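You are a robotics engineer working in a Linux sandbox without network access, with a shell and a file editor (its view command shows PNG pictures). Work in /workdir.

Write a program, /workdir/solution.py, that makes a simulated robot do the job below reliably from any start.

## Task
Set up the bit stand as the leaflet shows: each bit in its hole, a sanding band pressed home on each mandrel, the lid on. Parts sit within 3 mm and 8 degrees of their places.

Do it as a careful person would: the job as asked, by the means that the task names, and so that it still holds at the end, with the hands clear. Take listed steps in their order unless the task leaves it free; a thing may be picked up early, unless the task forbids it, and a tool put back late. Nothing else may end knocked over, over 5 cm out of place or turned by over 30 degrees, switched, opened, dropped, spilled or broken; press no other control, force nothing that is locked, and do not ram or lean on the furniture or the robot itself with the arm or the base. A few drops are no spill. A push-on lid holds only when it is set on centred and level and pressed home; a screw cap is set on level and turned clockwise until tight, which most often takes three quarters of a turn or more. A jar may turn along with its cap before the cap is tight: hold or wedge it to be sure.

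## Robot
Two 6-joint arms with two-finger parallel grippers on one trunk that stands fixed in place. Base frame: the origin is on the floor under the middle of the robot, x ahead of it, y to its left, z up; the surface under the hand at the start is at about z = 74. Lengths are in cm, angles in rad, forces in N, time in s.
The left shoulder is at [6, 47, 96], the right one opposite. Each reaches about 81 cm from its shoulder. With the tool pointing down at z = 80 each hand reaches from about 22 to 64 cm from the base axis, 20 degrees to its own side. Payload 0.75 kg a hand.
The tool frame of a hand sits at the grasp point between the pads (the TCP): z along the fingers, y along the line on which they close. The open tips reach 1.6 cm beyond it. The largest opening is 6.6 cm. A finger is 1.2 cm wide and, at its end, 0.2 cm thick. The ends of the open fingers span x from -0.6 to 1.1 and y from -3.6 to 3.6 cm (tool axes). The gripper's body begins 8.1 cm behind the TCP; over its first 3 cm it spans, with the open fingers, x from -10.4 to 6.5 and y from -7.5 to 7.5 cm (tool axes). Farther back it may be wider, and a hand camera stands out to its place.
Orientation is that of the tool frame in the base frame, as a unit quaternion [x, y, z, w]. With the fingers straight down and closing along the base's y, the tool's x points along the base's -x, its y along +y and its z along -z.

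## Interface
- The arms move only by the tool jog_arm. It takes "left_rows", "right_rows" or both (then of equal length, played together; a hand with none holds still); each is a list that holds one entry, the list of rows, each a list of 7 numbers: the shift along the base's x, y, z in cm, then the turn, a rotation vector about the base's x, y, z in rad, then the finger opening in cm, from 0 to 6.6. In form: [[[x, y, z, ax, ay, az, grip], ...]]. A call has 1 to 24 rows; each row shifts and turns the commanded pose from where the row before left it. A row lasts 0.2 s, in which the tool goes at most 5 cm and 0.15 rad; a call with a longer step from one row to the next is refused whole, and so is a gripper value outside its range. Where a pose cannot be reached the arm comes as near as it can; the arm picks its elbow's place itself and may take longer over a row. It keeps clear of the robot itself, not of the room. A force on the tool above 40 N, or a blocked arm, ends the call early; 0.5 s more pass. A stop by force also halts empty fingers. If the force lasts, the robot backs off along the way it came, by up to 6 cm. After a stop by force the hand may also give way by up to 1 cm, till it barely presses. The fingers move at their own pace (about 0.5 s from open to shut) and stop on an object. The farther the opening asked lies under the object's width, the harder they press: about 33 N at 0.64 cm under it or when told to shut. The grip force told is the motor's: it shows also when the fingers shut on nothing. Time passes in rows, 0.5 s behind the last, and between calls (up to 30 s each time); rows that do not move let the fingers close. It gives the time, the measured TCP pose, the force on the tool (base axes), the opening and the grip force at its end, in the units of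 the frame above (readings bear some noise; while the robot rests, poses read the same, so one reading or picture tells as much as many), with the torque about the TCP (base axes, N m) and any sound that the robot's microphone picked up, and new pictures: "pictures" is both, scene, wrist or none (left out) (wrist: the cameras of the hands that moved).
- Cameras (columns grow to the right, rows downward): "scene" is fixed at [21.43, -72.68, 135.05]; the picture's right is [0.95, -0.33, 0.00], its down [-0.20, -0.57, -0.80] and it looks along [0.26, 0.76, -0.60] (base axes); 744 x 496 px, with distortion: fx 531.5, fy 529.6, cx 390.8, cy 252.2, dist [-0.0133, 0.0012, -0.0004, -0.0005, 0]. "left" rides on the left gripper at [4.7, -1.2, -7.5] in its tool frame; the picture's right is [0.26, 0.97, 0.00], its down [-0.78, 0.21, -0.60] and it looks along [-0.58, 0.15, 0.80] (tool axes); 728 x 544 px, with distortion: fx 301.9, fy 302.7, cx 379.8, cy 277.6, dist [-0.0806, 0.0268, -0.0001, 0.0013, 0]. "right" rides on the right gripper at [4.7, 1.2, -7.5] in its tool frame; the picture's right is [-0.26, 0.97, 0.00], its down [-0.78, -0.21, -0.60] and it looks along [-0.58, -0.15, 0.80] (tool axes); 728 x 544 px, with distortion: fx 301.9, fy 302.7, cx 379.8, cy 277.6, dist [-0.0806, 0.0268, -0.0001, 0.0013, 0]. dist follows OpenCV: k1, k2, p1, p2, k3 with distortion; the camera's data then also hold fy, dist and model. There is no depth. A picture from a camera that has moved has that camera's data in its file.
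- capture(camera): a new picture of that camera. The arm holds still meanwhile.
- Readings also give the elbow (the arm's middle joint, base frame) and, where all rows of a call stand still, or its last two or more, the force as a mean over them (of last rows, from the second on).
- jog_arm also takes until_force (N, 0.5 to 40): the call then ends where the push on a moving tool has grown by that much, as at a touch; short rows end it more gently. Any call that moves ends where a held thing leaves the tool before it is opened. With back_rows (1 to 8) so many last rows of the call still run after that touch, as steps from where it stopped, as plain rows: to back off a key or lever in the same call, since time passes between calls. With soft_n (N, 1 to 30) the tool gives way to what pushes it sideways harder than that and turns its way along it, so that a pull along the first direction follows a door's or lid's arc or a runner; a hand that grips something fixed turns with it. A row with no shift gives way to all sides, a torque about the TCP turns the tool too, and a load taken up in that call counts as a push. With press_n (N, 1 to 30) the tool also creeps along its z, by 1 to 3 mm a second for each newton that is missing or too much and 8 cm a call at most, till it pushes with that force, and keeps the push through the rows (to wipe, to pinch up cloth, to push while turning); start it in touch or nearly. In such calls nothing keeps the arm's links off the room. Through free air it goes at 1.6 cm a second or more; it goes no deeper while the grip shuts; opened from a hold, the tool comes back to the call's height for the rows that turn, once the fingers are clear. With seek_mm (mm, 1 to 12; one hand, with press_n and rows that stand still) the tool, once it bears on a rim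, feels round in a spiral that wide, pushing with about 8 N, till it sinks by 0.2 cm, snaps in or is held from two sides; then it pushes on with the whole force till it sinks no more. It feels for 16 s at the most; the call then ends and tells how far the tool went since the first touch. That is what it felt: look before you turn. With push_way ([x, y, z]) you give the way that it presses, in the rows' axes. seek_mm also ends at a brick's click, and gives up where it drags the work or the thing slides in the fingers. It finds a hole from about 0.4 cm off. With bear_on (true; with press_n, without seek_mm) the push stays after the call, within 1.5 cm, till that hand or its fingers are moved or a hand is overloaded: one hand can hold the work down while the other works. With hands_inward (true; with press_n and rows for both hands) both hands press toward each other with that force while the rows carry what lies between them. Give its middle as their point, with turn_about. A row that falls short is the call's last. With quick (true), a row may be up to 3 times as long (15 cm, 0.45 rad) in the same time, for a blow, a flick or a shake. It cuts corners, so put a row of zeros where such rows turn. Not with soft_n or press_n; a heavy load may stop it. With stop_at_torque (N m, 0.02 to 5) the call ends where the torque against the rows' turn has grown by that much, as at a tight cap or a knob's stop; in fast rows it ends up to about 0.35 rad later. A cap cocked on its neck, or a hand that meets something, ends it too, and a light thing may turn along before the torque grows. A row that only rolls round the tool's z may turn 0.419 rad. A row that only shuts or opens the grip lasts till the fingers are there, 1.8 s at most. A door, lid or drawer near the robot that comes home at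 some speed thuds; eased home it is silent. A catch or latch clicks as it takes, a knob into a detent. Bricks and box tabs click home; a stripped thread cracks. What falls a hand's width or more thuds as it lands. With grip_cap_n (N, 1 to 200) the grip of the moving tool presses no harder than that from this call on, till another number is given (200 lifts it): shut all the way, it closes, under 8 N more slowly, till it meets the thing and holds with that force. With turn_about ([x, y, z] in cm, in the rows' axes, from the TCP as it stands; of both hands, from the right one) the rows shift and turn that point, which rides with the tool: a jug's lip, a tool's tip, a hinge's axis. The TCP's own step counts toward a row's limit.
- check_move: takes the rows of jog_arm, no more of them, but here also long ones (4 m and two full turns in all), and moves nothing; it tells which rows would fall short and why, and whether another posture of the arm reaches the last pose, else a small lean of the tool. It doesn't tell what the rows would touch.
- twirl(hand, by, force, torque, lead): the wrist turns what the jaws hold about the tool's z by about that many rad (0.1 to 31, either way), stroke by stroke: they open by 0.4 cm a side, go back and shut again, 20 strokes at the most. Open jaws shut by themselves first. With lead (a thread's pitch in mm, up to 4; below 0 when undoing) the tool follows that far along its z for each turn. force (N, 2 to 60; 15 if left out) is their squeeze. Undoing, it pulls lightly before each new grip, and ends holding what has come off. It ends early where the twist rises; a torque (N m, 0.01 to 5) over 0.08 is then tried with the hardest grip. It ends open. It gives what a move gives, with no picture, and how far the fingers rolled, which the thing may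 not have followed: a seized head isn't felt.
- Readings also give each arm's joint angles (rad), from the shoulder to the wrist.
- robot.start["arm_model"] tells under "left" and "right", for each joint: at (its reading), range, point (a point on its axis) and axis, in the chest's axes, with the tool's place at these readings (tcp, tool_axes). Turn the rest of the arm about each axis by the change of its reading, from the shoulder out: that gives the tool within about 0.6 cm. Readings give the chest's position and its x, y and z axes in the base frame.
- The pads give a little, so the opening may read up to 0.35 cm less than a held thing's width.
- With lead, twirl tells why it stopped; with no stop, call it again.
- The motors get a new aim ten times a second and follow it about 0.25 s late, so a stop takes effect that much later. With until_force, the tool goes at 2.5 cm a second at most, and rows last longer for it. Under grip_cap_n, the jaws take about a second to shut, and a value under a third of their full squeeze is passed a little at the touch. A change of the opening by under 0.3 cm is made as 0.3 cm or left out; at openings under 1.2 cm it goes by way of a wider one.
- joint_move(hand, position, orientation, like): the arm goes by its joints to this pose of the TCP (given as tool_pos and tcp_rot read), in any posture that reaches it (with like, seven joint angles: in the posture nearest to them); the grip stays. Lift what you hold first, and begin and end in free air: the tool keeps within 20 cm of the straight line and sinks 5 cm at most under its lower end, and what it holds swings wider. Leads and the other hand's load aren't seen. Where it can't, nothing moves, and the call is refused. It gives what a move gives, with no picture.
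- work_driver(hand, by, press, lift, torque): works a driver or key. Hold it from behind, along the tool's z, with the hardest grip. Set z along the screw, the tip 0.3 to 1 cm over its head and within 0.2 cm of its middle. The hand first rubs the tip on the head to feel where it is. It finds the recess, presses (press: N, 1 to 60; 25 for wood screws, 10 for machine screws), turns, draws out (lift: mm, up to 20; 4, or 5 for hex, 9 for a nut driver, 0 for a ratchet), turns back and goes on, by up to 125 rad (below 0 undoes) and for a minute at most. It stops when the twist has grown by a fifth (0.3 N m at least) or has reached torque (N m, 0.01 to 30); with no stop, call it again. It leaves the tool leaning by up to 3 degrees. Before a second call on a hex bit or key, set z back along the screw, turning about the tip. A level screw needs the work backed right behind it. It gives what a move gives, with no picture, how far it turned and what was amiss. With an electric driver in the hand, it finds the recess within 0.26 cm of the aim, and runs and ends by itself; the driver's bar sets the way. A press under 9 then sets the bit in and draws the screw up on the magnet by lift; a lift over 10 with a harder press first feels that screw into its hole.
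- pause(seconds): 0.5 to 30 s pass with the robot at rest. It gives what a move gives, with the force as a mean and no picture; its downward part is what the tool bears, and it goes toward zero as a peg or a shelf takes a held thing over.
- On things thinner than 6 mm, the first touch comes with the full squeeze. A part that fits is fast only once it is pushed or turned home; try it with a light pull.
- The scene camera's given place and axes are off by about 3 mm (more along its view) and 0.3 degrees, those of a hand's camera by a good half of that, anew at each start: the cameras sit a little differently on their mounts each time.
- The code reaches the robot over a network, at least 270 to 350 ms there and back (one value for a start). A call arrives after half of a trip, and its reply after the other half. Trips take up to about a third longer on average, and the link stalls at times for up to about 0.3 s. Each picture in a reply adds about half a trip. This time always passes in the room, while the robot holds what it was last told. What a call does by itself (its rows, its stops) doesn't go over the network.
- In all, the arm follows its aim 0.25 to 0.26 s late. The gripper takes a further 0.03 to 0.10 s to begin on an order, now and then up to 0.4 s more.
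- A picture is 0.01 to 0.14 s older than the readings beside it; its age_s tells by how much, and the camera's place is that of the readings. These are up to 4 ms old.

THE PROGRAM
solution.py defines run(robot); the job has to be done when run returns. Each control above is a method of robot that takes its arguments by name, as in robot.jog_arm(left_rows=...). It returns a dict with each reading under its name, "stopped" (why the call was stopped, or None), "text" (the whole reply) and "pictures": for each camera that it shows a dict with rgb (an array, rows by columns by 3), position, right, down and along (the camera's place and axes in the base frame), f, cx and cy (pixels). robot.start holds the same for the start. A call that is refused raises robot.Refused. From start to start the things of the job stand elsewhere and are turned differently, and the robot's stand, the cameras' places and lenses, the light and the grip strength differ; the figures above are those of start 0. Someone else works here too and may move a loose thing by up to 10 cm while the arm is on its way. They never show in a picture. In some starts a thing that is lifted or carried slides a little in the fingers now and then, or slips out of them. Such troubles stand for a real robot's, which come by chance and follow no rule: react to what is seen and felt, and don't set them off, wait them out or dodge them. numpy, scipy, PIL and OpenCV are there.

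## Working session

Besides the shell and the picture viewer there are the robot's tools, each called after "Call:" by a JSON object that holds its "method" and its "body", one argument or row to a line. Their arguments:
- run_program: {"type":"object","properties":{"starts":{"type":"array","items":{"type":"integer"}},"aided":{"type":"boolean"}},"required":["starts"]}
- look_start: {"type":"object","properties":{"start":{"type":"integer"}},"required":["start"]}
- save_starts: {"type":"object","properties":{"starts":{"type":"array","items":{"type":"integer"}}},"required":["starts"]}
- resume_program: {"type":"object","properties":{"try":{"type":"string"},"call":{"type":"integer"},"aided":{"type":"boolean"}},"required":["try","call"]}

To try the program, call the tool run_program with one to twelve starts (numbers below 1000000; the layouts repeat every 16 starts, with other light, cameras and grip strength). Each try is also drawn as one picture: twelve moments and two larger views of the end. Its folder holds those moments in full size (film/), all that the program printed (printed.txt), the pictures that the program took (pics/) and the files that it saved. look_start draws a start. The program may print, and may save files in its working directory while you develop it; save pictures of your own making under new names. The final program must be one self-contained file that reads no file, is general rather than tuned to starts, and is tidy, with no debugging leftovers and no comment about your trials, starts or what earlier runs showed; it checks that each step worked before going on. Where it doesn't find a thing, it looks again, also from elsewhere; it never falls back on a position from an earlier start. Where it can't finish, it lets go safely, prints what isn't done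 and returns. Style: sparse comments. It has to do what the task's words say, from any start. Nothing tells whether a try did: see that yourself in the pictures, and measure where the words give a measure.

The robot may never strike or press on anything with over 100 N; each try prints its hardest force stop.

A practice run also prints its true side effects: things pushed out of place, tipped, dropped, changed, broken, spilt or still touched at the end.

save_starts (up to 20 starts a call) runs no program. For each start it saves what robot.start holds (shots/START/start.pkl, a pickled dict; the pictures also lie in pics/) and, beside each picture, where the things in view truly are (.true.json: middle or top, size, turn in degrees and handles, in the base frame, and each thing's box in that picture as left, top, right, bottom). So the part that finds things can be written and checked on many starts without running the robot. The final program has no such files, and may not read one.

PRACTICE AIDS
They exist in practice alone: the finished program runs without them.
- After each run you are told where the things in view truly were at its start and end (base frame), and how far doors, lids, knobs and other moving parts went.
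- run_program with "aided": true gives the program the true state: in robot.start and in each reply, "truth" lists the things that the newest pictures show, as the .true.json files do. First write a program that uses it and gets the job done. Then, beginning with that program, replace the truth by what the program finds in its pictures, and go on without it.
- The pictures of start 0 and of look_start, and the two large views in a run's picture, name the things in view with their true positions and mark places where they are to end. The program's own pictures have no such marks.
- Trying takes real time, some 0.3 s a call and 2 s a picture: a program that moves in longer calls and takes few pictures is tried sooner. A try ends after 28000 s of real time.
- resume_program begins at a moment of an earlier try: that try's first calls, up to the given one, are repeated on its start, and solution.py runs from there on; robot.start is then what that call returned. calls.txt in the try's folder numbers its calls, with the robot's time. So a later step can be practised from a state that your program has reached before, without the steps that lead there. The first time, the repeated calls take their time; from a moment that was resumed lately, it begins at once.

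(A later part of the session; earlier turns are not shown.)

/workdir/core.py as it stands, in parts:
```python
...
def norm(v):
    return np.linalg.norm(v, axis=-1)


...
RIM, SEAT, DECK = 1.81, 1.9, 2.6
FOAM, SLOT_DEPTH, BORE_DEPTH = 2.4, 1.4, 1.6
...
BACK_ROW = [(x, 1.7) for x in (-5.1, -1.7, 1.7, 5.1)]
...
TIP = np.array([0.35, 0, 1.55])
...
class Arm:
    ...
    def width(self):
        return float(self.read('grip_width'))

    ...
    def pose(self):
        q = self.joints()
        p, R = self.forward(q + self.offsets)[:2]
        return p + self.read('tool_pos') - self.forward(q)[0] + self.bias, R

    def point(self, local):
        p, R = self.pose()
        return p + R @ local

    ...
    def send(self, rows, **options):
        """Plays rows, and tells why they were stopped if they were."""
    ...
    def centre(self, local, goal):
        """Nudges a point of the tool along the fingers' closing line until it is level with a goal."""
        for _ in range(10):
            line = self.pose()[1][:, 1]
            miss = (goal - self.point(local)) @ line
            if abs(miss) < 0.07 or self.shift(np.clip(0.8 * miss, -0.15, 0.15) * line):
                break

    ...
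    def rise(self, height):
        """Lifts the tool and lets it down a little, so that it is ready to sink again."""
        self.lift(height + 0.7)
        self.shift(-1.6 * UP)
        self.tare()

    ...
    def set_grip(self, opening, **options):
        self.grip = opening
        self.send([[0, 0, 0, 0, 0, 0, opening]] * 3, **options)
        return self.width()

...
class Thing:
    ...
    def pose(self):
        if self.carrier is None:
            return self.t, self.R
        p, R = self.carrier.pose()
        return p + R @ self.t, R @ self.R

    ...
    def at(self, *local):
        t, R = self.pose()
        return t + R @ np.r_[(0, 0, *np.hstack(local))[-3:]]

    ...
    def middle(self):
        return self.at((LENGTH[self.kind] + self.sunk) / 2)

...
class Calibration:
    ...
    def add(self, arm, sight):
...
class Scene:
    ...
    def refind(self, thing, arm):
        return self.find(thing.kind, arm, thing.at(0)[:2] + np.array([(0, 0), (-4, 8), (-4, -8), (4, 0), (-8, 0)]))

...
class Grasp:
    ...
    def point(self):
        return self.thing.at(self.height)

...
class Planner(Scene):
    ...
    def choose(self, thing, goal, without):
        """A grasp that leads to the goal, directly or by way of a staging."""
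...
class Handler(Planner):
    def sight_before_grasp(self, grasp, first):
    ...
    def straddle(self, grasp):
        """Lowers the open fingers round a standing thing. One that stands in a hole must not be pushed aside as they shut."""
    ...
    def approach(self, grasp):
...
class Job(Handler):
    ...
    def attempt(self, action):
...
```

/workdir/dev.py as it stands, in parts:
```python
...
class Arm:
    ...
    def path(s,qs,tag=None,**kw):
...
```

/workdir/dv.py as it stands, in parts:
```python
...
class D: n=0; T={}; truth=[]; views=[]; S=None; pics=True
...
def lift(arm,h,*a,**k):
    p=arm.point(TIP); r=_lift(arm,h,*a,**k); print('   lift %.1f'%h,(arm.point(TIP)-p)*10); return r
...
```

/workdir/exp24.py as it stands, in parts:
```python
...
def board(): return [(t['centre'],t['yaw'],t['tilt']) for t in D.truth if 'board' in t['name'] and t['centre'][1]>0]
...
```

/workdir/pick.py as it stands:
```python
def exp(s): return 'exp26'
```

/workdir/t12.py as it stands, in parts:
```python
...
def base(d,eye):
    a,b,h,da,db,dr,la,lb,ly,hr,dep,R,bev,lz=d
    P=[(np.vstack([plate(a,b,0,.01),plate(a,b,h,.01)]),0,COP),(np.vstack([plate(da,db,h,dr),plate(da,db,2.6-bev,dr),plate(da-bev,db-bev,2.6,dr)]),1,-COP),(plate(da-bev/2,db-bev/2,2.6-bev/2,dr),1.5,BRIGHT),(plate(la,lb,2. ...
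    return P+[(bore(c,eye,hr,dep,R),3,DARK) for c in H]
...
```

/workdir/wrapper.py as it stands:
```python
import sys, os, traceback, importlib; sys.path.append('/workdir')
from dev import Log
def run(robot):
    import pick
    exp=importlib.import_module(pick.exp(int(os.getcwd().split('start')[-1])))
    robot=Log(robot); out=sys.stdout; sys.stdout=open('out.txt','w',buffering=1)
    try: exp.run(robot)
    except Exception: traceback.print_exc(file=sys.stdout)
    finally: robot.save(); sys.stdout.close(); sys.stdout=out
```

View /workdir/v/a.png

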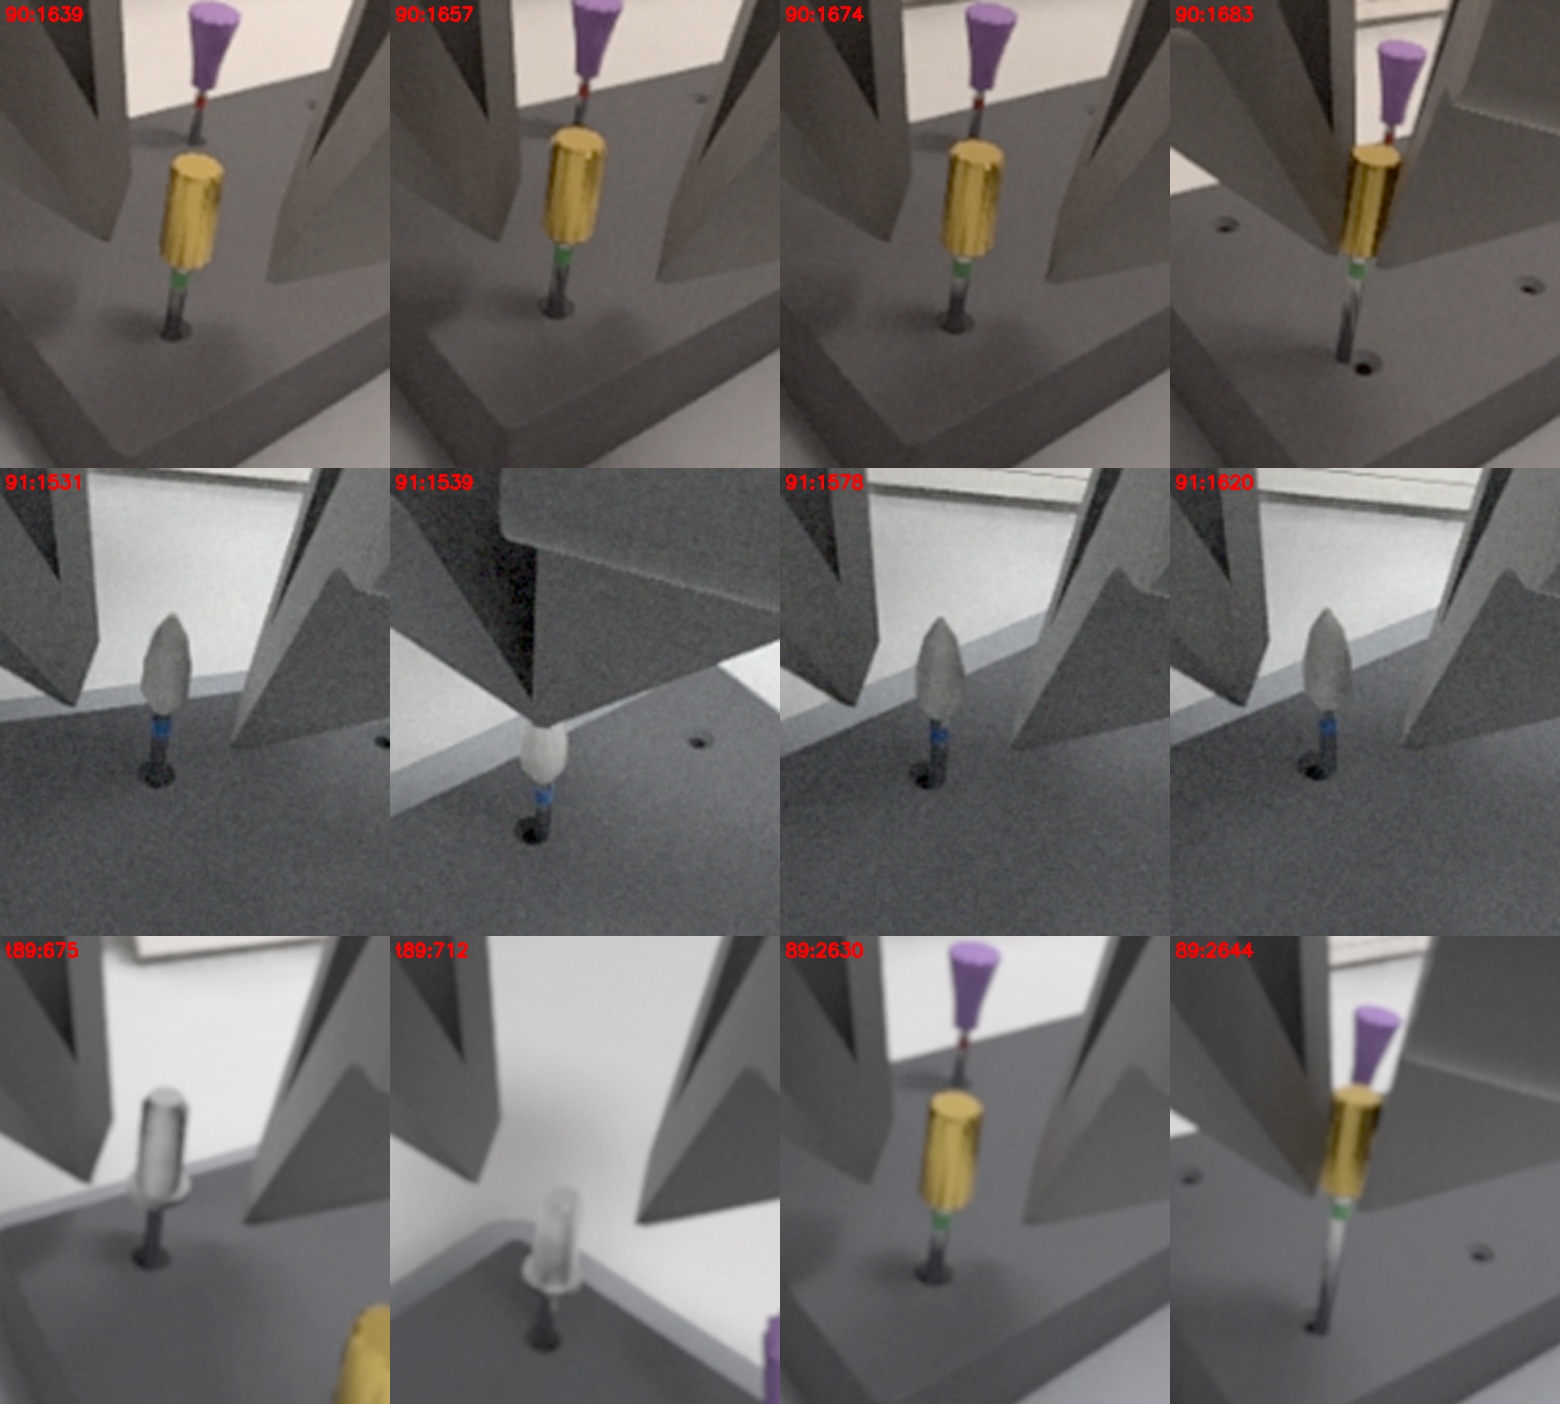

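```bash
cd /workdir && python - <<'E'
for run,a,b in (('059_start90',1600,1685),('059_start91',1490,1545),('057_start75',1395,1425)):
    T=[(int(l.split()[0]),float(l.split()[1])) for l in open(f'runs/{run}/calls.txt') if l.split() and l.split()[0].isdigit()]
    T=dict(T)
    print(run,' '.join(f'{k}:{T[k]-T[k-1]:.1f}' for k in range(a,b)))
E
head -3 runs/059_start90/calls.txt; ls runs/057_start75/pics | grep -E "^14[0-4]._left.png" | tr '\n' ' '; ls runs/057_start75/pics | grep -E "^13[89]._left.png" | tr '\n' ' '
```

```text
059_start90 1600:1.0 1601:1.1 1602:1.0 1603:1.0 1604:1.1 1605:1.3 1606:2.9 1607:1.5 1608:1.4 1609:1.0 1610:1.1 1611:1.0 1612:1.0 1613:1.1 1614:1.4 1615:1.3 1616:1.2 1617:1.0 1618:5.4 1619:1.2 1620:1.6 1621:1.2 1622:1.3 1623:1.6 1624:1.4 1625:5.3 1626:1.0 1627:4.8 1628:1.0 1629:5.3 1630:1.1 1631:2.4 1632:6.1 1633:2.3 1634:1.0 1635:1.4 1636:1.0 1637:1.0 1638:1.1 1639:1.0 1640:1.0 1641:1.1 1642:1.0 1643:1.1 1644:1.0 1645:1.3 1646:1.1 1647:1.0 1648:1.0 1649:1.1 1650:1.0 1651:1.0 1652:1.1 1653:1.0 1654:1.3 1655:1.1 1656:1.0 1657:1.0 1658:1.1 1659:1.0 1660:1.2 1661:1.3 1662:1.2 1663:1.2 1664:1.7 1665:1.0 1666:1.0 1667:1.1 1668:1.0 1669:1.0 1670:1.1 1671:1.0 1672:1.1 1673:1.0 1674:1.3 1675:1.0 1676:1.1 1677:1.0 1678:1.0 1679:1.3 1680:1.2 1681:1.2 1682:1.7 1683:1.0 1684:1.0
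059_start91 1490:1.1 1491:1.0 1492:1.1 1493:1.0 1494:1.1 1495:1.1 1496:1.1 1497:1.1 1498:1.1 1499:1.4 1500:1.1 1501:1.1 1502:1.2 1503:1.0 1504:1.2 1505:1.1 1506:1.0 1507:1.1 1508:1.1 1509:1.3 1510:3.0 1511:1.4 1512:1.5 1513:1.7 1514:1.1 1515:1.2 1516:1.3 1517:1.4 1518:1.6 1519:1.1 1520:1.4 1521:1.3 1522:1.4 1523:4.0 1524:1.1 1525:4.5 1526:1.0 1527:4.8 1528:1.1 1529:2.3 1530:4.8 1531:1.1 1532:1.6 1533:1.0 1534:1.1 1535:1.2 1536:1.1 1537:1.2 1538:1.0 1539:1.1 1540:1.2 1541:1.1 1542:1.1 1543:1.1 1544:1.3
057_start75 1395:1.0 1396:1.1 1397:1.0 1398:1.1 1399:1.1 1400:1.1 1401:1.0 1402:1.0 1403:1.4 1404:1.0 1405:1.1 1406:1.1 1407:1.0 1408:1.1 1409:1.1 1410:3.1 1411:1.4 1412:1.5 1413:1.2 1414:1.0 1415:1.3 1416:1.1 1417:1.1 1418:1.0 1419:1.1 1420:5.5 1421:1.1 1422:5.5 1423:1.2 1424:5.5
1 4.0 s jog_arm
2 8.2 s jog_arm
3 9.3 s jog_arm
1420_left.png 1387_left.png 1392_left.png 
```

```bash
cd /workdir && cat > wedge.py <<'E'
import numpy as np, cv2
from scipy.spatial.transform import Rotation
class W:
    def __init__(s,robot):
        s.robot=robot; s.r=robot.start; s.tiles=[]; s.grip=2.0
        s.R=Rotation.from_quat(s.r['left_tcp_rot']).as_matrix(); s.p0=np.array(s.r['left_tool_pos']); s.name=None; s.tell('start')
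    def tell(s,tag):
        r=s.r; T=r.get('truth') or []; p=np.array(r['left_tool_pos']); out=''
        if 'left' in (r.get('pictures') or {}):
            tip=p+s.R@[.35,0,1.55]
            B=[t for t in T if t['name']=='bit board']; bits=[t for t in T if t['size'][0]<2 and t['size'][2]>3]
            if bits and B:
                b=min(bits,key=lambda t:np.linalg.norm(np.array(t['centre'])-tip)); a=np.radians(B[0]['yaw']); d=np.array(b['centre'])-B[0]['centre']
                out=f"bit {np.round([d[0]*np.cos(a)+d[1]*np.sin(a),d[1]*np.cos(a)-d[0]*np.sin(a),d[2]],1).tolist()} tilt {b['tilt']} board {B[0]['centre']} {B[0]['yaw']} {B[0]['tilt']}"
            im=r['pictures']['left']['rgb'][130:310,300:450,::-1]
            im=cv2.resize((255*(im/255.)**0.6).astype(np.uint8),None,fx=1.7,fy=1.7,interpolation=cv2.INTER_CUBIC)[::-1,::-1].copy(); cv2.putText(im,tag,(5,20),0,0.6,(0,0,255),2); s.tiles.append(im)
        print(f"{tag} t{r['time_s']%100:.1f} w {r['left_grip_width']} g {r['left_grasp_force']} F {r['left_contact_force']} d {np.round((p-s.p0)@s.R,2).tolist()} {out}")
    def close(s,w,cap=None,n=3,pic=True):
        s.grip=w; kw={'grip_cap_n':cap} if cap else {}
        if pic: kw['pictures']='wrist'
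        s.r=s.robot.jog_arm(left_rows=[[[0,0,0,0,0,0,w]]*n],**kw); s.tell(f'grip {w} cap {cap}')
    def move(s,d,rot=(0,0,0),n=1,pic=True,**kw):
        if pic: kw['pictures']='wrist'
        s.r=s.robot.jog_arm(left_rows=[[[*map(float,np.array(d)/n),*map(float,np.array(rot)/n),s.grip]]*n],**kw); s.tell(f'move {np.round(d,2).tolist()}')
    def save(s):
        t=s.tiles
        while len(t)%6: t.append(np.zeros_like(t[0]))
        cv2.imwrite('tiles.png',np.vstack([np.hstack(t[k:k+6]) for k in range(0,len(t),6)]))
E
cat > solution.py <<'E'
import sys; sys.path.append('/workdir')
from wedge import *
def run(robot):
    w=W(robot)
    for cap in (12,12,200): w.close(0,cap)
    w.close(2.0); w.save()
E
```

```text
(no output)
```

Call:
{"method": "resume_program", "body": {
  "try": "059_start90",
  "call": 1605,
  "aided": true
}}

```text
start 90: the program ran to its end; ended at 2346 s after 4 calls; force stops 0; side effects: none; picture: runs/061_start90/film.png
truly, at the start (base frame, cm): bit stand base middle [51.6, 4.3, 75.3], turned 58.0 degrees; ceramic flame bit middle [52.3, 25.6, 77.1], turned -89.0 degrees; silicone polisher bit middle [48.3, 22.0, 77.2], turned -89.0 degrees; nylon brush bit middle [52.2, 29.3, 77.1], turned -89.0 degrees; band mandrel middle [48.2, 29.1, 77.0], turned -89.0 degrees; band mandrel middle [48.3, 25.5, 77.0], turned -89.0 degrees; band mandrel middle [52.1, 32.8, 77.0], turned -89.0 degrees; band mandrel middle [52.4, 22.0, 77.0], turned -89.0 degrees; bit stand lid middle [47.1, -33.0, 77.6], turned 179.0 degrees; brown sanding band middle [42.1, -11.3, 74.4], turned 123.0 degrees; yellow sanding band middle [37.8, -18.7, 74.4], turned -124.0 degrees; pink sanding band middle [57.2, -7.3, 74.4], turned -80.0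 degrees; blue sanding band middle [41.0, -2.6, 74.4], turned -77.0 degrees; bit board middle [50.3, 27.4, 75.2], turned -89.0 degrees; band board middle [52.2, -26.8, 74.6], turned -94.0 degrees; bit stand leaflet middle [74.2, 4.6, 87.3], turned -93.0 degrees
truly, at the end (base frame, cm): bit stand base middle [51.6, 4.3, 75.3], turned 58.0 degrees; ceramic flame bit middle [50.3, -0.9, 77.1], turned -83.0 degrees; carbide barrel bit middle [48.6, 33.0, 77.0], turned -93.0 degrees; nylon brush bit middle [52.4, 29.3, 77.1], turned -92.0 degrees; band mandrel middle [49.2, 3.7, 77.0], turned -76.0 degrees; band mandrel middle [47.5, 0.8, 77.0], turned -76.0 degrees; band mandrel middle [51.0, 6.6, 77.0], turned -98.0 degrees; bit stand lid middle [47.1, -33.0, 77.6], turned 179.0 degrees; brown sanding band middle [47.5, 0.8, 78.3], turned -74.0 degrees; yellow sanding band middle [49.2, 3.7, 78.3], turned 129.0 degrees; pink sanding band middle [51.0, 6.7, 78.3], turned 142.0 degrees; blue sanding band middle [52.8, 9.5, 78.3], turned 87.0 degrees; bit board middle [50.3, 27.5, 75.2], turned -92.0 degrees; band board middle [52.2, -26.8, 74.6], turned -94.0 degrees; bit stand leaflet middle [74.2, 4.6, 87.3], turned -93.0 degrees
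start t37.9 w 2.05 g 0.1 F [-2.4, 1.0, 2.3] d [0.0, 0.0, 0.0] 
grip 0 cap 12 t40.8 w 0.55 g 14.3 F [-1.6, 0.9, 1.1] d [0.02, 0.11, 0.0] bit [-5.3, -2.0, 1.9] tilt 1 board [50.3, 27.5, 75.2] -92.0 0
grip 0 cap 12 t42.4 w 0.55 g 13.7 F [-1.1, 0.2, 1.8] d [0.02, 0.11, 0.01] bit [-5.3, -2.0, 1.9] tilt 1 board [50.3, 27.5, 75.2] -92.0 0
grip 0 cap 200 t44.1 w 0.53 g 32.8 F [-2.5, 0.0, 1.1] d [0.07, 0.08, 0.01] bit [-5.3, -2.0, 1.8] tilt 1 board [50.3, 27.5, 75.2] -92.0 0
grip 2.0 cap None t45.9 w 2.02 g 0.2 F [0.0, -0.2, 1.4] d [0.04, 0.15, 0.02] bit [-5.4, -1.9, 1.8] tilt 2 board [50.3, 27.5, 75.2] -92.0 0
```

Call:
{"method": "resume_program", "body": {
  "try": "059_start91",
  "call": 1509,
  "aided": true
}}

```text
start 91: the program ran to its end; ended at 2381 s after 4 calls; force stops 0; side effects: fb brush is still touched; picture: runs/062_start91/film.png
truly, at the start (base frame, cm): bit stand base middle [46.8, 11.3, 75.3], turned -92.0 degrees; ceramic flame bit middle [53.0, 29.8, 77.1], turned -81.0 degrees; carbide barrel bit middle [47.9, 36.3, 77.0], turned -81.0 degrees; silicone polisher bit middle [49.6, 25.6, 77.2], turned -81.0 degrees; nylon brush bit middle [52.4, 33.4, 77.1], turned -81.0 degrees; band mandrel middle [48.5, 32.7, 77.0], turned -81.0 degrees; band mandrel middle [49.1, 29.2, 77.0], turned -81.0 degrees; band mandrel middle [51.9, 36.9, 77.0], turned -81.0 degrees; band mandrel middle [53.6, 26.2, 77.0], turned -81.0 degrees; bit stand lid middle [53.2, -27.9, 77.7], turned 77.0 degrees; brown sanding band middle [50.3, -6.4, 74.4], turned -155.0 degrees; yellow sanding band middle [55.5, 13.3, 74.4], turned 96.0 degrees; pink sanding band middle [46.9, -6.3, 74.4], turned -55.0 degrees; blue sanding band middle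 [45.5, -12.9, 74.4], turned -23.0 degrees; bit board middle [50.8, 31.2, 75.2], turned -81.0 degrees; bit stand leaflet middle [74.1, 9.7, 87.3], turned -97.0 degrees
truly, at the end (base frame, cm): bit stand base middle [46.8, 11.3, 75.3], turned -92.0 degrees; ceramic flame bit middle [55.8, 29.5, 77.1], turned -100.0 degrees; carbide barrel bit middle [48.3, 33.0, 77.0], turned -77.0 degrees; silicone polisher bit middle [54.7, 24.3, 77.2], turned -47.0 degrees; nylon brush bit middle [53.7, 32.4, 77.1], turned -46.0 degrees; band mandrel middle [48.5, 13.0, 77.0], turned -99.0 degrees; band mandrel middle [48.7, 16.4, 77.0], turned -92.0 degrees; band mandrel middle [48.3, 6.1, 77.0], turned -110.0 degrees; band mandrel middle [48.4, 9.6, 77.0], turned -96.0 degrees; bit stand lid middle [53.2, -27.9, 77.7], turned 77.0 degrees; brown sanding band middle [48.8, 16.4, 78.3], turned -79.0 degrees; yellow sanding band middle [48.5, 13.0, 78.3], turned 70.0 degrees; pink sanding band middle [48.3, 9.6, 78.3], turned 131.0 degrees; blue sanding band middle [48.3, 6.0, 78.3], turned 37.0 degrees; bit board middle [53.2, 29.7, 75.2], turned -54.0 degrees; band board middle [48.7, -26.3, 74.6], turned -89.0 degrees
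start t72.6 w 2.01 g 0.0 F [0.4, -0.3, 2.0] d [0.0, 0.0, 0.0] 
grip 0 cap 12 t75.6 w 0.58 g 11.7 F [-2.4, 1.1, 1.4] d [0.12, 0.24, 0.19] bit [1.9, 1.9, 1.9] tilt 4 board [52.5, 30.1, 75.2] -59.0 0
grip 0 cap 12 t77.3 w 0.54 g 10.8 F [-0.8, 1.3, -1.2] d [0.2, 0.25, 0.23] bit [1.9, 1.9, 1.9] tilt 1 board [52.5, 30.3, 75.2] -59.0 0
grip 0 cap 200 t78.9 w 0.48 g 33.5 F [1.2, -0.1, -0.4] d [0.19, 0.21, 0.26] bit [1.9, 1.8, 1.8] tilt 1 board [52.6, 30.0, 75.3] -55.0 0
grip 2.0 cap None t80.8 w 2.01 g 0.2 F [1.7, -0.3, 1.0] d [0.23, 0.26, 0.3] bit [1.7, 2.0, 1.9] tilt 3 board [53.2, 29.7, 75.2] -54.0 0
```

Call:
{"method": "resume_program", "body": {
  "try": "057_start75",
  "call": 1409,
  "aided": true
}}

```text
start 75: the program ran to its end; ended at 2252 s after 4 calls; force stops 0; side effects: none; picture: runs/063_start75/film.png
truly, at the start (base frame, cm): bit stand base middle [46.8, 11.3, 75.3], turned -92.0 degrees; ceramic flame bit middle [53.0, 29.8, 77.1], turned -81.0 degrees; carbide barrel bit middle [47.9, 36.3, 77.0], turned -81.0 degrees; silicone polisher bit middle [49.6, 25.6, 77.2], turned -81.0 degrees; nylon brush bit middle [52.4, 33.4, 77.1], turned -81.0 degrees; band mandrel middle [48.5, 32.7, 77.0], turned -81.0 degrees; band mandrel middle [49.1, 29.2, 77.0], turned -81.0 degrees; band mandrel middle [51.9, 36.9, 77.0], turned -81.0 degrees; band mandrel middle [53.6, 26.2, 77.0], turned -81.0 degrees; bit stand lid middle [53.2, -27.9, 77.7], turned 77.0 degrees; brown sanding band middle [50.3, -6.4, 74.4], turned -155.0 degrees; yellow sanding band middle [55.5, 13.3, 74.4], turned 96.0 degrees; pink sanding band middle [46.9, -6.3, 74.4], turned -55.0 degrees; blue sanding band middle [45.5, -12.9, 74.4], turned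 -23.0 degrees; bit board middle [50.8, 31.2, 75.2], turned -81.0 degrees; band board middle [48.7, -26.3, 74.6], turned -89.0 degrees
truly, at the end (base frame, cm): bit stand base middle [46.8, 11.3, 75.3], turned -92.0 degrees; ceramic flame bit middle [53.9, 29.7, 77.1], turned -80.0 degrees; carbide barrel bit middle [48.7, 36.0, 77.0], turned -80.0 degrees; silicone polisher bit middle [50.5, 25.5, 77.2], turned -81.0 degrees; nylon brush bit middle [53.2, 33.2, 77.1], turned -80.0 degrees; band mandrel middle [48.6, 13.0, 77.0], turned -93.0 degrees; band mandrel middle [48.6, 16.4, 77.0], turned -94.0 degrees; band mandrel middle [48.3, 6.1, 77.0], turned -111.0 degrees; band mandrel middle [48.5, 9.6, 77.0], turned -96.0 degrees; bit stand lid middle [53.2, -27.9, 77.7], turned 77.0 degrees; brown sanding band middle [48.6, 16.4, 78.3], turned 30.0 degrees; yellow sanding band middle [48.6, 13.1, 78.3], turned 77.0 degrees; pink sanding band middle [48.5, 9.7, 78.3], turned 139.0 degrees; blue sanding band middle [48.3, 6.0, 78.3], turned 107.0 degrees; bit board middle [51.5, 31.1, 75.2], turned -80.0 degrees; bit stand leaflet middle [74.1, 9.7, 87.3], turned -97.0 degrees
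start t44.0 w 1.99 g 0.1 F [-2.6, 1.7, 1.8] d [0.0, 0.0, 0.0] bit [1.8, 2.0, 1.9] tilt 0 board [51.5, 31.1, 75.2] -80.0 0
grip 0 cap 12 t46.6 w 0.47 g 13.7 F [-5.1, 1.7, 1.9] d [0.01, -0.07, 0.07] bit [1.9, 2.0, 1.9] tilt 2 board [51.5, 31.1, 75.2] -80.0 0
grip 0 cap 12 t48.2 w 0.47 g 14.1 F [-5.1, 1.4, 1.0] d [-0.01, -0.07, 0.07] bit [1.9, 2.0, 1.9] tilt 2 board [51.5, 31.1, 75.2] -80.0 0
grip 0 cap 200 t49.9 w 0.44 g 33.1 F [-5.7, 1.1, 1.0] d [-0.02, -0.05, 0.08] bit [1.9, 2.0, 1.9] tilt 2 board [51.5, 31.1, 75.2] -80.0 0
grip 2.0 cap None t51.7 w 2.03 g 0.0 F [-5.7, 2.0, 2.1] d [-0.03, -0.1, 0.1] bit [1.8, 2.1, 1.9] tilt 0 board [51.5, 31.1, 75.2] -80.0 0
```

```bash
cd /workdir && cat > solution.py <<'E'
import sys; sys.path.append('/workdir')
from wedge import *
def run(robot):
    w=W(robot); w.close(2.0,n=1)
    for g in (1.3,0.95,0.62,0.3,0): w.close(g,200,1)
    w.close(2.0); w.save()
E
```

```text
(no output)
```

Call:
{"method": "resume_program", "body": {
  "try": "059_start91",
  "call": 1509,
  "aided": true
}}

```text
start 91: the program ran to its end; ended at 2385 s after 7 calls; force stops 0; side effects: none; picture: runs/064_start91/film.png
truly, at the start (base frame, cm): bit stand base middle [46.8, 11.3, 75.3], turned -92.0 degrees; ceramic flame bit middle [53.0, 29.8, 77.1], turned -81.0 degrees; carbide barrel bit middle [47.9, 36.3, 77.0], turned -81.0 degrees; silicone polisher bit middle [49.6, 25.6, 77.2], turned -81.0 degrees; nylon brush bit middle [52.4, 33.4, 77.1], turned -81.0 degrees; band mandrel middle [48.5, 32.7, 77.0], turned -81.0 degrees; band mandrel middle [49.1, 29.2, 77.0], turned -81.0 degrees; band mandrel middle [51.9, 36.9, 77.0], turned -81.0 degrees; band mandrel middle [53.6, 26.2, 77.0], turned -81.0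 degrees; bit stand lid middle [53.2, -27.9, 77.7], turned 77.0 degrees; brown sanding band middle [50.3, -6.4, 74.4], turned -155.0 degrees; yellow sanding band middle [55.5, 13.3, 74.4], turned 96.0 degrees; pink sanding band middle [46.9, -6.3, 74.4], turned -55.0 degrees; blue sanding band middle [45.5, -12.9, 74.4], turned -23.0 degrees; bit board middle [50.8, 31.2, 75.2], turned -81.0 degrees; bit stand leaflet middle [74.1, 9.7, 87.3], turned -97.0 degrees
truly, at the end (base frame, cm): bit stand base middle [46.8, 11.3, 75.3], turned -92.0 degrees; ceramic flame bit middle [55.5, 29.1, 77.1], turned -63.0 degrees; carbide barrel bit middle [48.6, 33.5, 77.0], turned -68.0 degrees; silicone polisher bit middle [53.8, 24.2, 77.2], turned -53.0 degrees; nylon brush bit middle [53.7, 32.4, 77.1], turned -58.0 degrees; band mandrel middle [48.5, 13.0, 77.0], turned -99.0 degrees; band mandrel middle [48.7, 16.4, 77.0], turned -92.0 degrees; band mandrel middle [48.3, 6.1, 77.0], turned -110.0 degrees; band mandrel middle [48.4, 9.6, 77.0], turned -96.0 degrees; bit stand lid middle [53.2, -27.9, 77.7], turned 77.0 degrees; brown sanding band middle [48.8, 16.4, 78.3], turned -79.0 degrees; yellow sanding band middle [48.5, 13.0, 78.3], turned 70.0 degrees; pink sanding band middle [48.3, 9.6, 78.3], turned 131.0 degrees; blue sanding band middle [48.3, 6.0, 78.3], turned 37.0 degrees; bit board middle [52.9, 29.8, 75.2], turned -61.0 degrees; band board middle [48.7, -26.3, 74.6], turned -89.0 degrees
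start t72.6 w 2.01 g 0.0 F [0.4, -0.3, 2.0] d [0.0, 0.0, 0.0] 
grip 2.0 cap None t73.7 w 2.01 g 0.0 F [0.6, -1.1, 1.8] d [0.02, 0.0, 0.02] bit [1.9, 1.9, 1.9] tilt 4 board [52.2, 30.0, 75.2] -58.0 0
grip 1.3 cap 200 t75.2 w 1.29 g 0.0 F [1.7, -0.1, 2.4] d [0.06, 0.08, 0.13] bit [1.9, 1.9, 1.9] tilt 4 board [52.2, 30.0, 75.2] -58.0 0
grip 0.95 cap 200 t76.9 w 0.99 g 0.1 F [-1.9, -0.7, 1.4] d [0.12, 0.07, 0.14] bit [1.9, 1.9, 1.9] tilt 4 board [52.2, 30.0, 75.2] -58.0 0
grip 0.62 cap 200 t78.8 w 0.71 g 0.1 F [-2.8, 0.5, 0.0] d [0.14, 0.09, 0.15] bit [1.9, 1.9, 1.9] tilt 4 board [52.2, 30.0, 75.2] -58.0 0
grip 0.3 cap 200 t80.6 w 0.58 g 10.9 F [6.2, -1.5, 1.4] d [0.17, 0.13, 0.17] bit [1.9, 1.9, 1.9] tilt 7 board [52.4, 30.0, 75.2] -59.0 0
grip 0 cap 200 t82.2 w 0.0 g 25.6 F [-2.8, 1.2, 0.5] d [0.33, 0.16, 0.18] bit [-1.7, 2.1, 1.9] tilt 3 board [52.9, 29.8, 75.2] -61.0 0
grip 2.0 cap None t84.4 w 2.01 g 0.0 F [0.1, 0.2, 0.2] d [0.28, 0.15, 0.18] bit [1.9, 1.9, 1.9] tilt 4 board [52.9, 29.8, 75.2] -61.0 0
```

```bash
cd /workdir && python -c "
import cv2,numpy as np
a=cv2.imread('runs/062_start91/tiles.png'); b=cv2.imread('runs/064_start91/tiles.png'); cv2.imwrite('v/a.png',np.vstack([a,b]))"
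```

```text
(no output)
```

View /workdir/v/a.png

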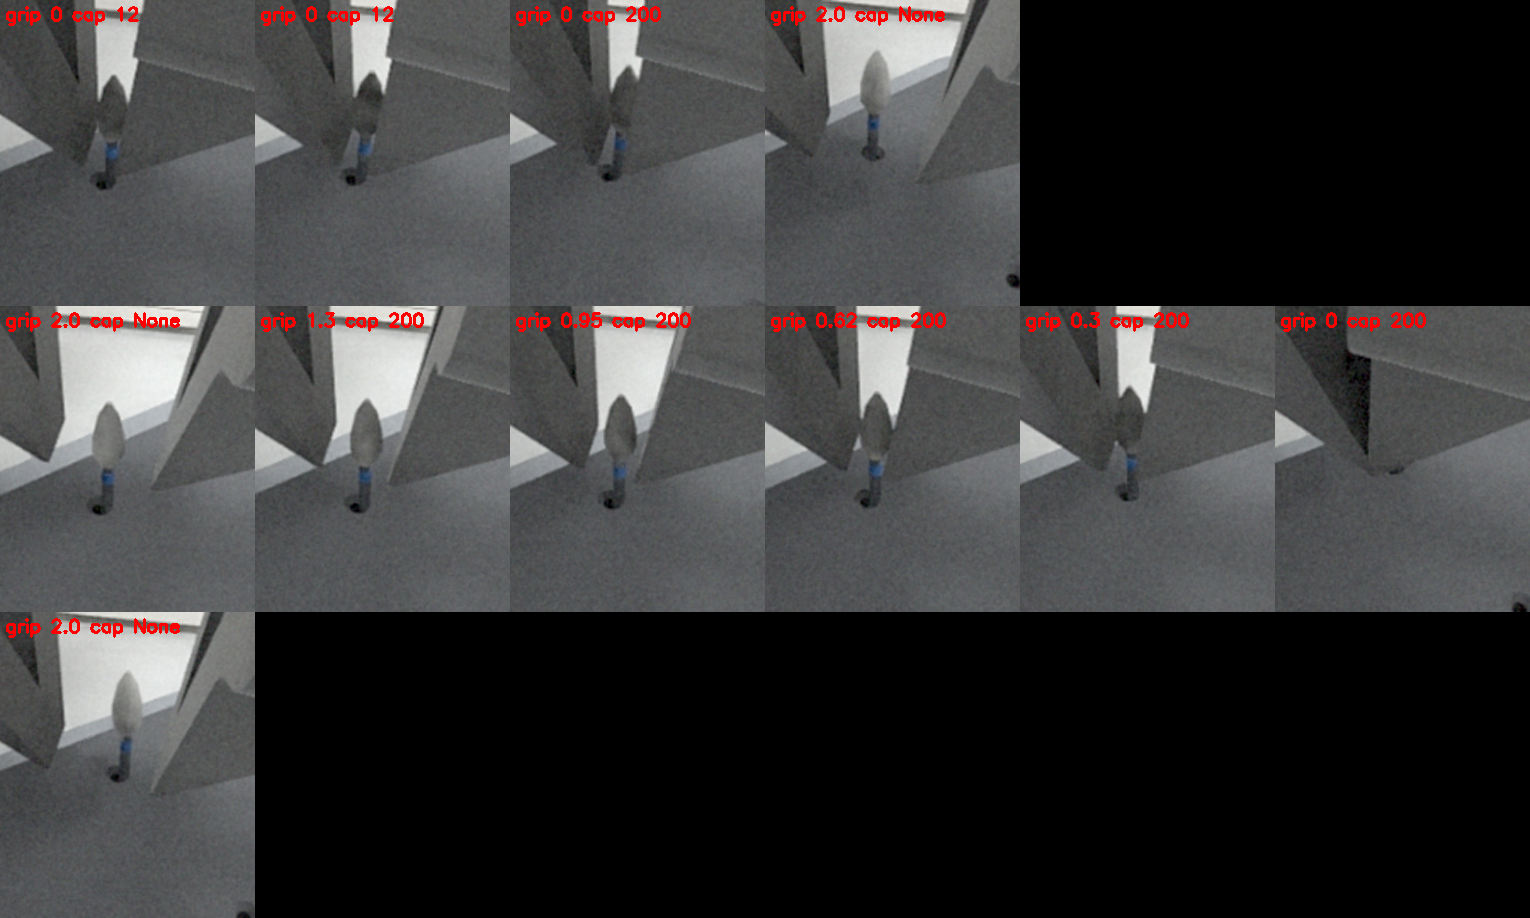

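```bash
cd /workdir && cat > exp27.py <<'E'
from dv import *
import os
def state(bit):
    B=[t for t in D.truth if t['name']=='bit board']; bits=[t for t in D.truth if t['size'][0]<2 and t['size'][2]>3]
    if not B: return None
    b=min(bits,key=lambda t:norm(np.array(t['centre'])-bit.middle())); a=np.radians(B[0]['yaw']); d=np.array(b['centre'])-B[0]['centre']
    return dict(rel=np.array([d[0]*np.cos(a)+d[1]*np.sin(a),d[1]*np.cos(a)-d[0]*np.sin(a),d[2]]),tilt=b['tilt'],board=B[0]['centre'],yaw=B[0]['yaw'],btilt=B[0]['tilt'],at=b['centre'])
def rows(arm,*ws,cap=None):
    arm.grip=ws[-1]; arm.send([[0,0,0,0,0,0,w] for w in ws],grip_cap_n=cap); return arm.width()
STYLES={'A':lambda a:[rows(a,0,0,0,cap=12),rows(a,0,cap=200)],
        'B':lambda a:[rows(a,1.3,0.95,0.62,0.3,cap=200),rows(a,0,cap=200)],
        'C':lambda a:[rows(a,0,0,0,cap=3),rows(a,0,cap=200)],
        'D':lambda a:[rows(a,1.3,0.95,0.62,0.3,cap=5),rows(a,0,cap=200)]}
def run(robot):
    D.pics=False; D.cap=9999
    S=D.S=Job(robot); S.search=lambda *a:None; S.attempt(S.calibrate); S.attempt(S.survey); arm=S.left
    rng=np.random.default_rng(int(os.getcwd().split('start')[-1])); out=[]; t0=time.time()
    bits=[t for t in S.things if t.kind in ('flame','carbide')]+[t for t in S.things if t.kind=='mandrel'][:2]+[t for t in S.things if t.kind in ('flame','carbide')]+[t for t in S.things if t.kind=='mandrel'][2:]
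    dead=set()
    for bit in bits:
        if bit in dead or time.time()-t0>1300: continue
        try:
            S.unrest=0.2; g=S.choose(bit,S.base.at(BACK_ROW[1],DECK-1.2),()); S.approach(g)
            for n in range(16):
                style=rng.choice(list(STYLES)); off=rng.choice([0,0.15,0.3])*rng.choice([-1,1]); y=arm.pose()[1][:,1]
                arm.centre(g.on_tool,g.point()+off*y); miss=(arm.point(g.on_tool)-g.point())@arm.pose()[1]; a=state(bit); p=arm.point(TIP); t=S.link.reply['time_s']
                ws=STYLES[style](arm); t=S.link.reply['time_s']-t; moved=(arm.point(TIP)-p)@arm.pose()[1]; rows(arm,2.0); bias=arm.bias
                rec=dict(kind=bit.kind,style=style,miss=miss,ws=ws,a=a,t=t,moved=moved,tilt=np.arccos(-arm.pose()[1][2,2]),call=len(robot.log)); out.append(rec)
                try: S.sight_before_grasp(g,False)
                finally:
                    rec['b']=state(bit); rec['crop']=S.link.reply['pictures']['left']['rgb'][130:310,300:450].copy()
                    rec['shift']=(bit.at(0)-S.board.at(bit.hole,FOAM-SLOT_DEPTH))@arm.pose()[1]; rec['bias']=(arm.bias-bias)@arm.pose()[1]
                if rec['b'] and rec['b']['tilt']>3 or abs(rec['shift'][1])>0.2:
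                    print('WEDGED',bit,style,miss); rec['wedged']=True
                    if len(out)>2 and all(r.get('wedged') for r in out[-3:]): dead.add(bit); break
                if norm(((arm.point(g.on_tool)-g.point())@arm.pose()[1])[[0,2]])>0.25: arm.rise(1.4); S.straddle(g)
            arm.lift(4)
        except Trouble as e:
            print('TROUBLE',e); arm.set_grip(2.0); arm.lift(4); S.refind(S.board,arm)
        pickle.dump(out,open('bench.pkl','wb'))
E
echo "def exp(s): return 'exp27'" > pick.py; cp wrapper.py solution.py
```

```text
(no output)
```

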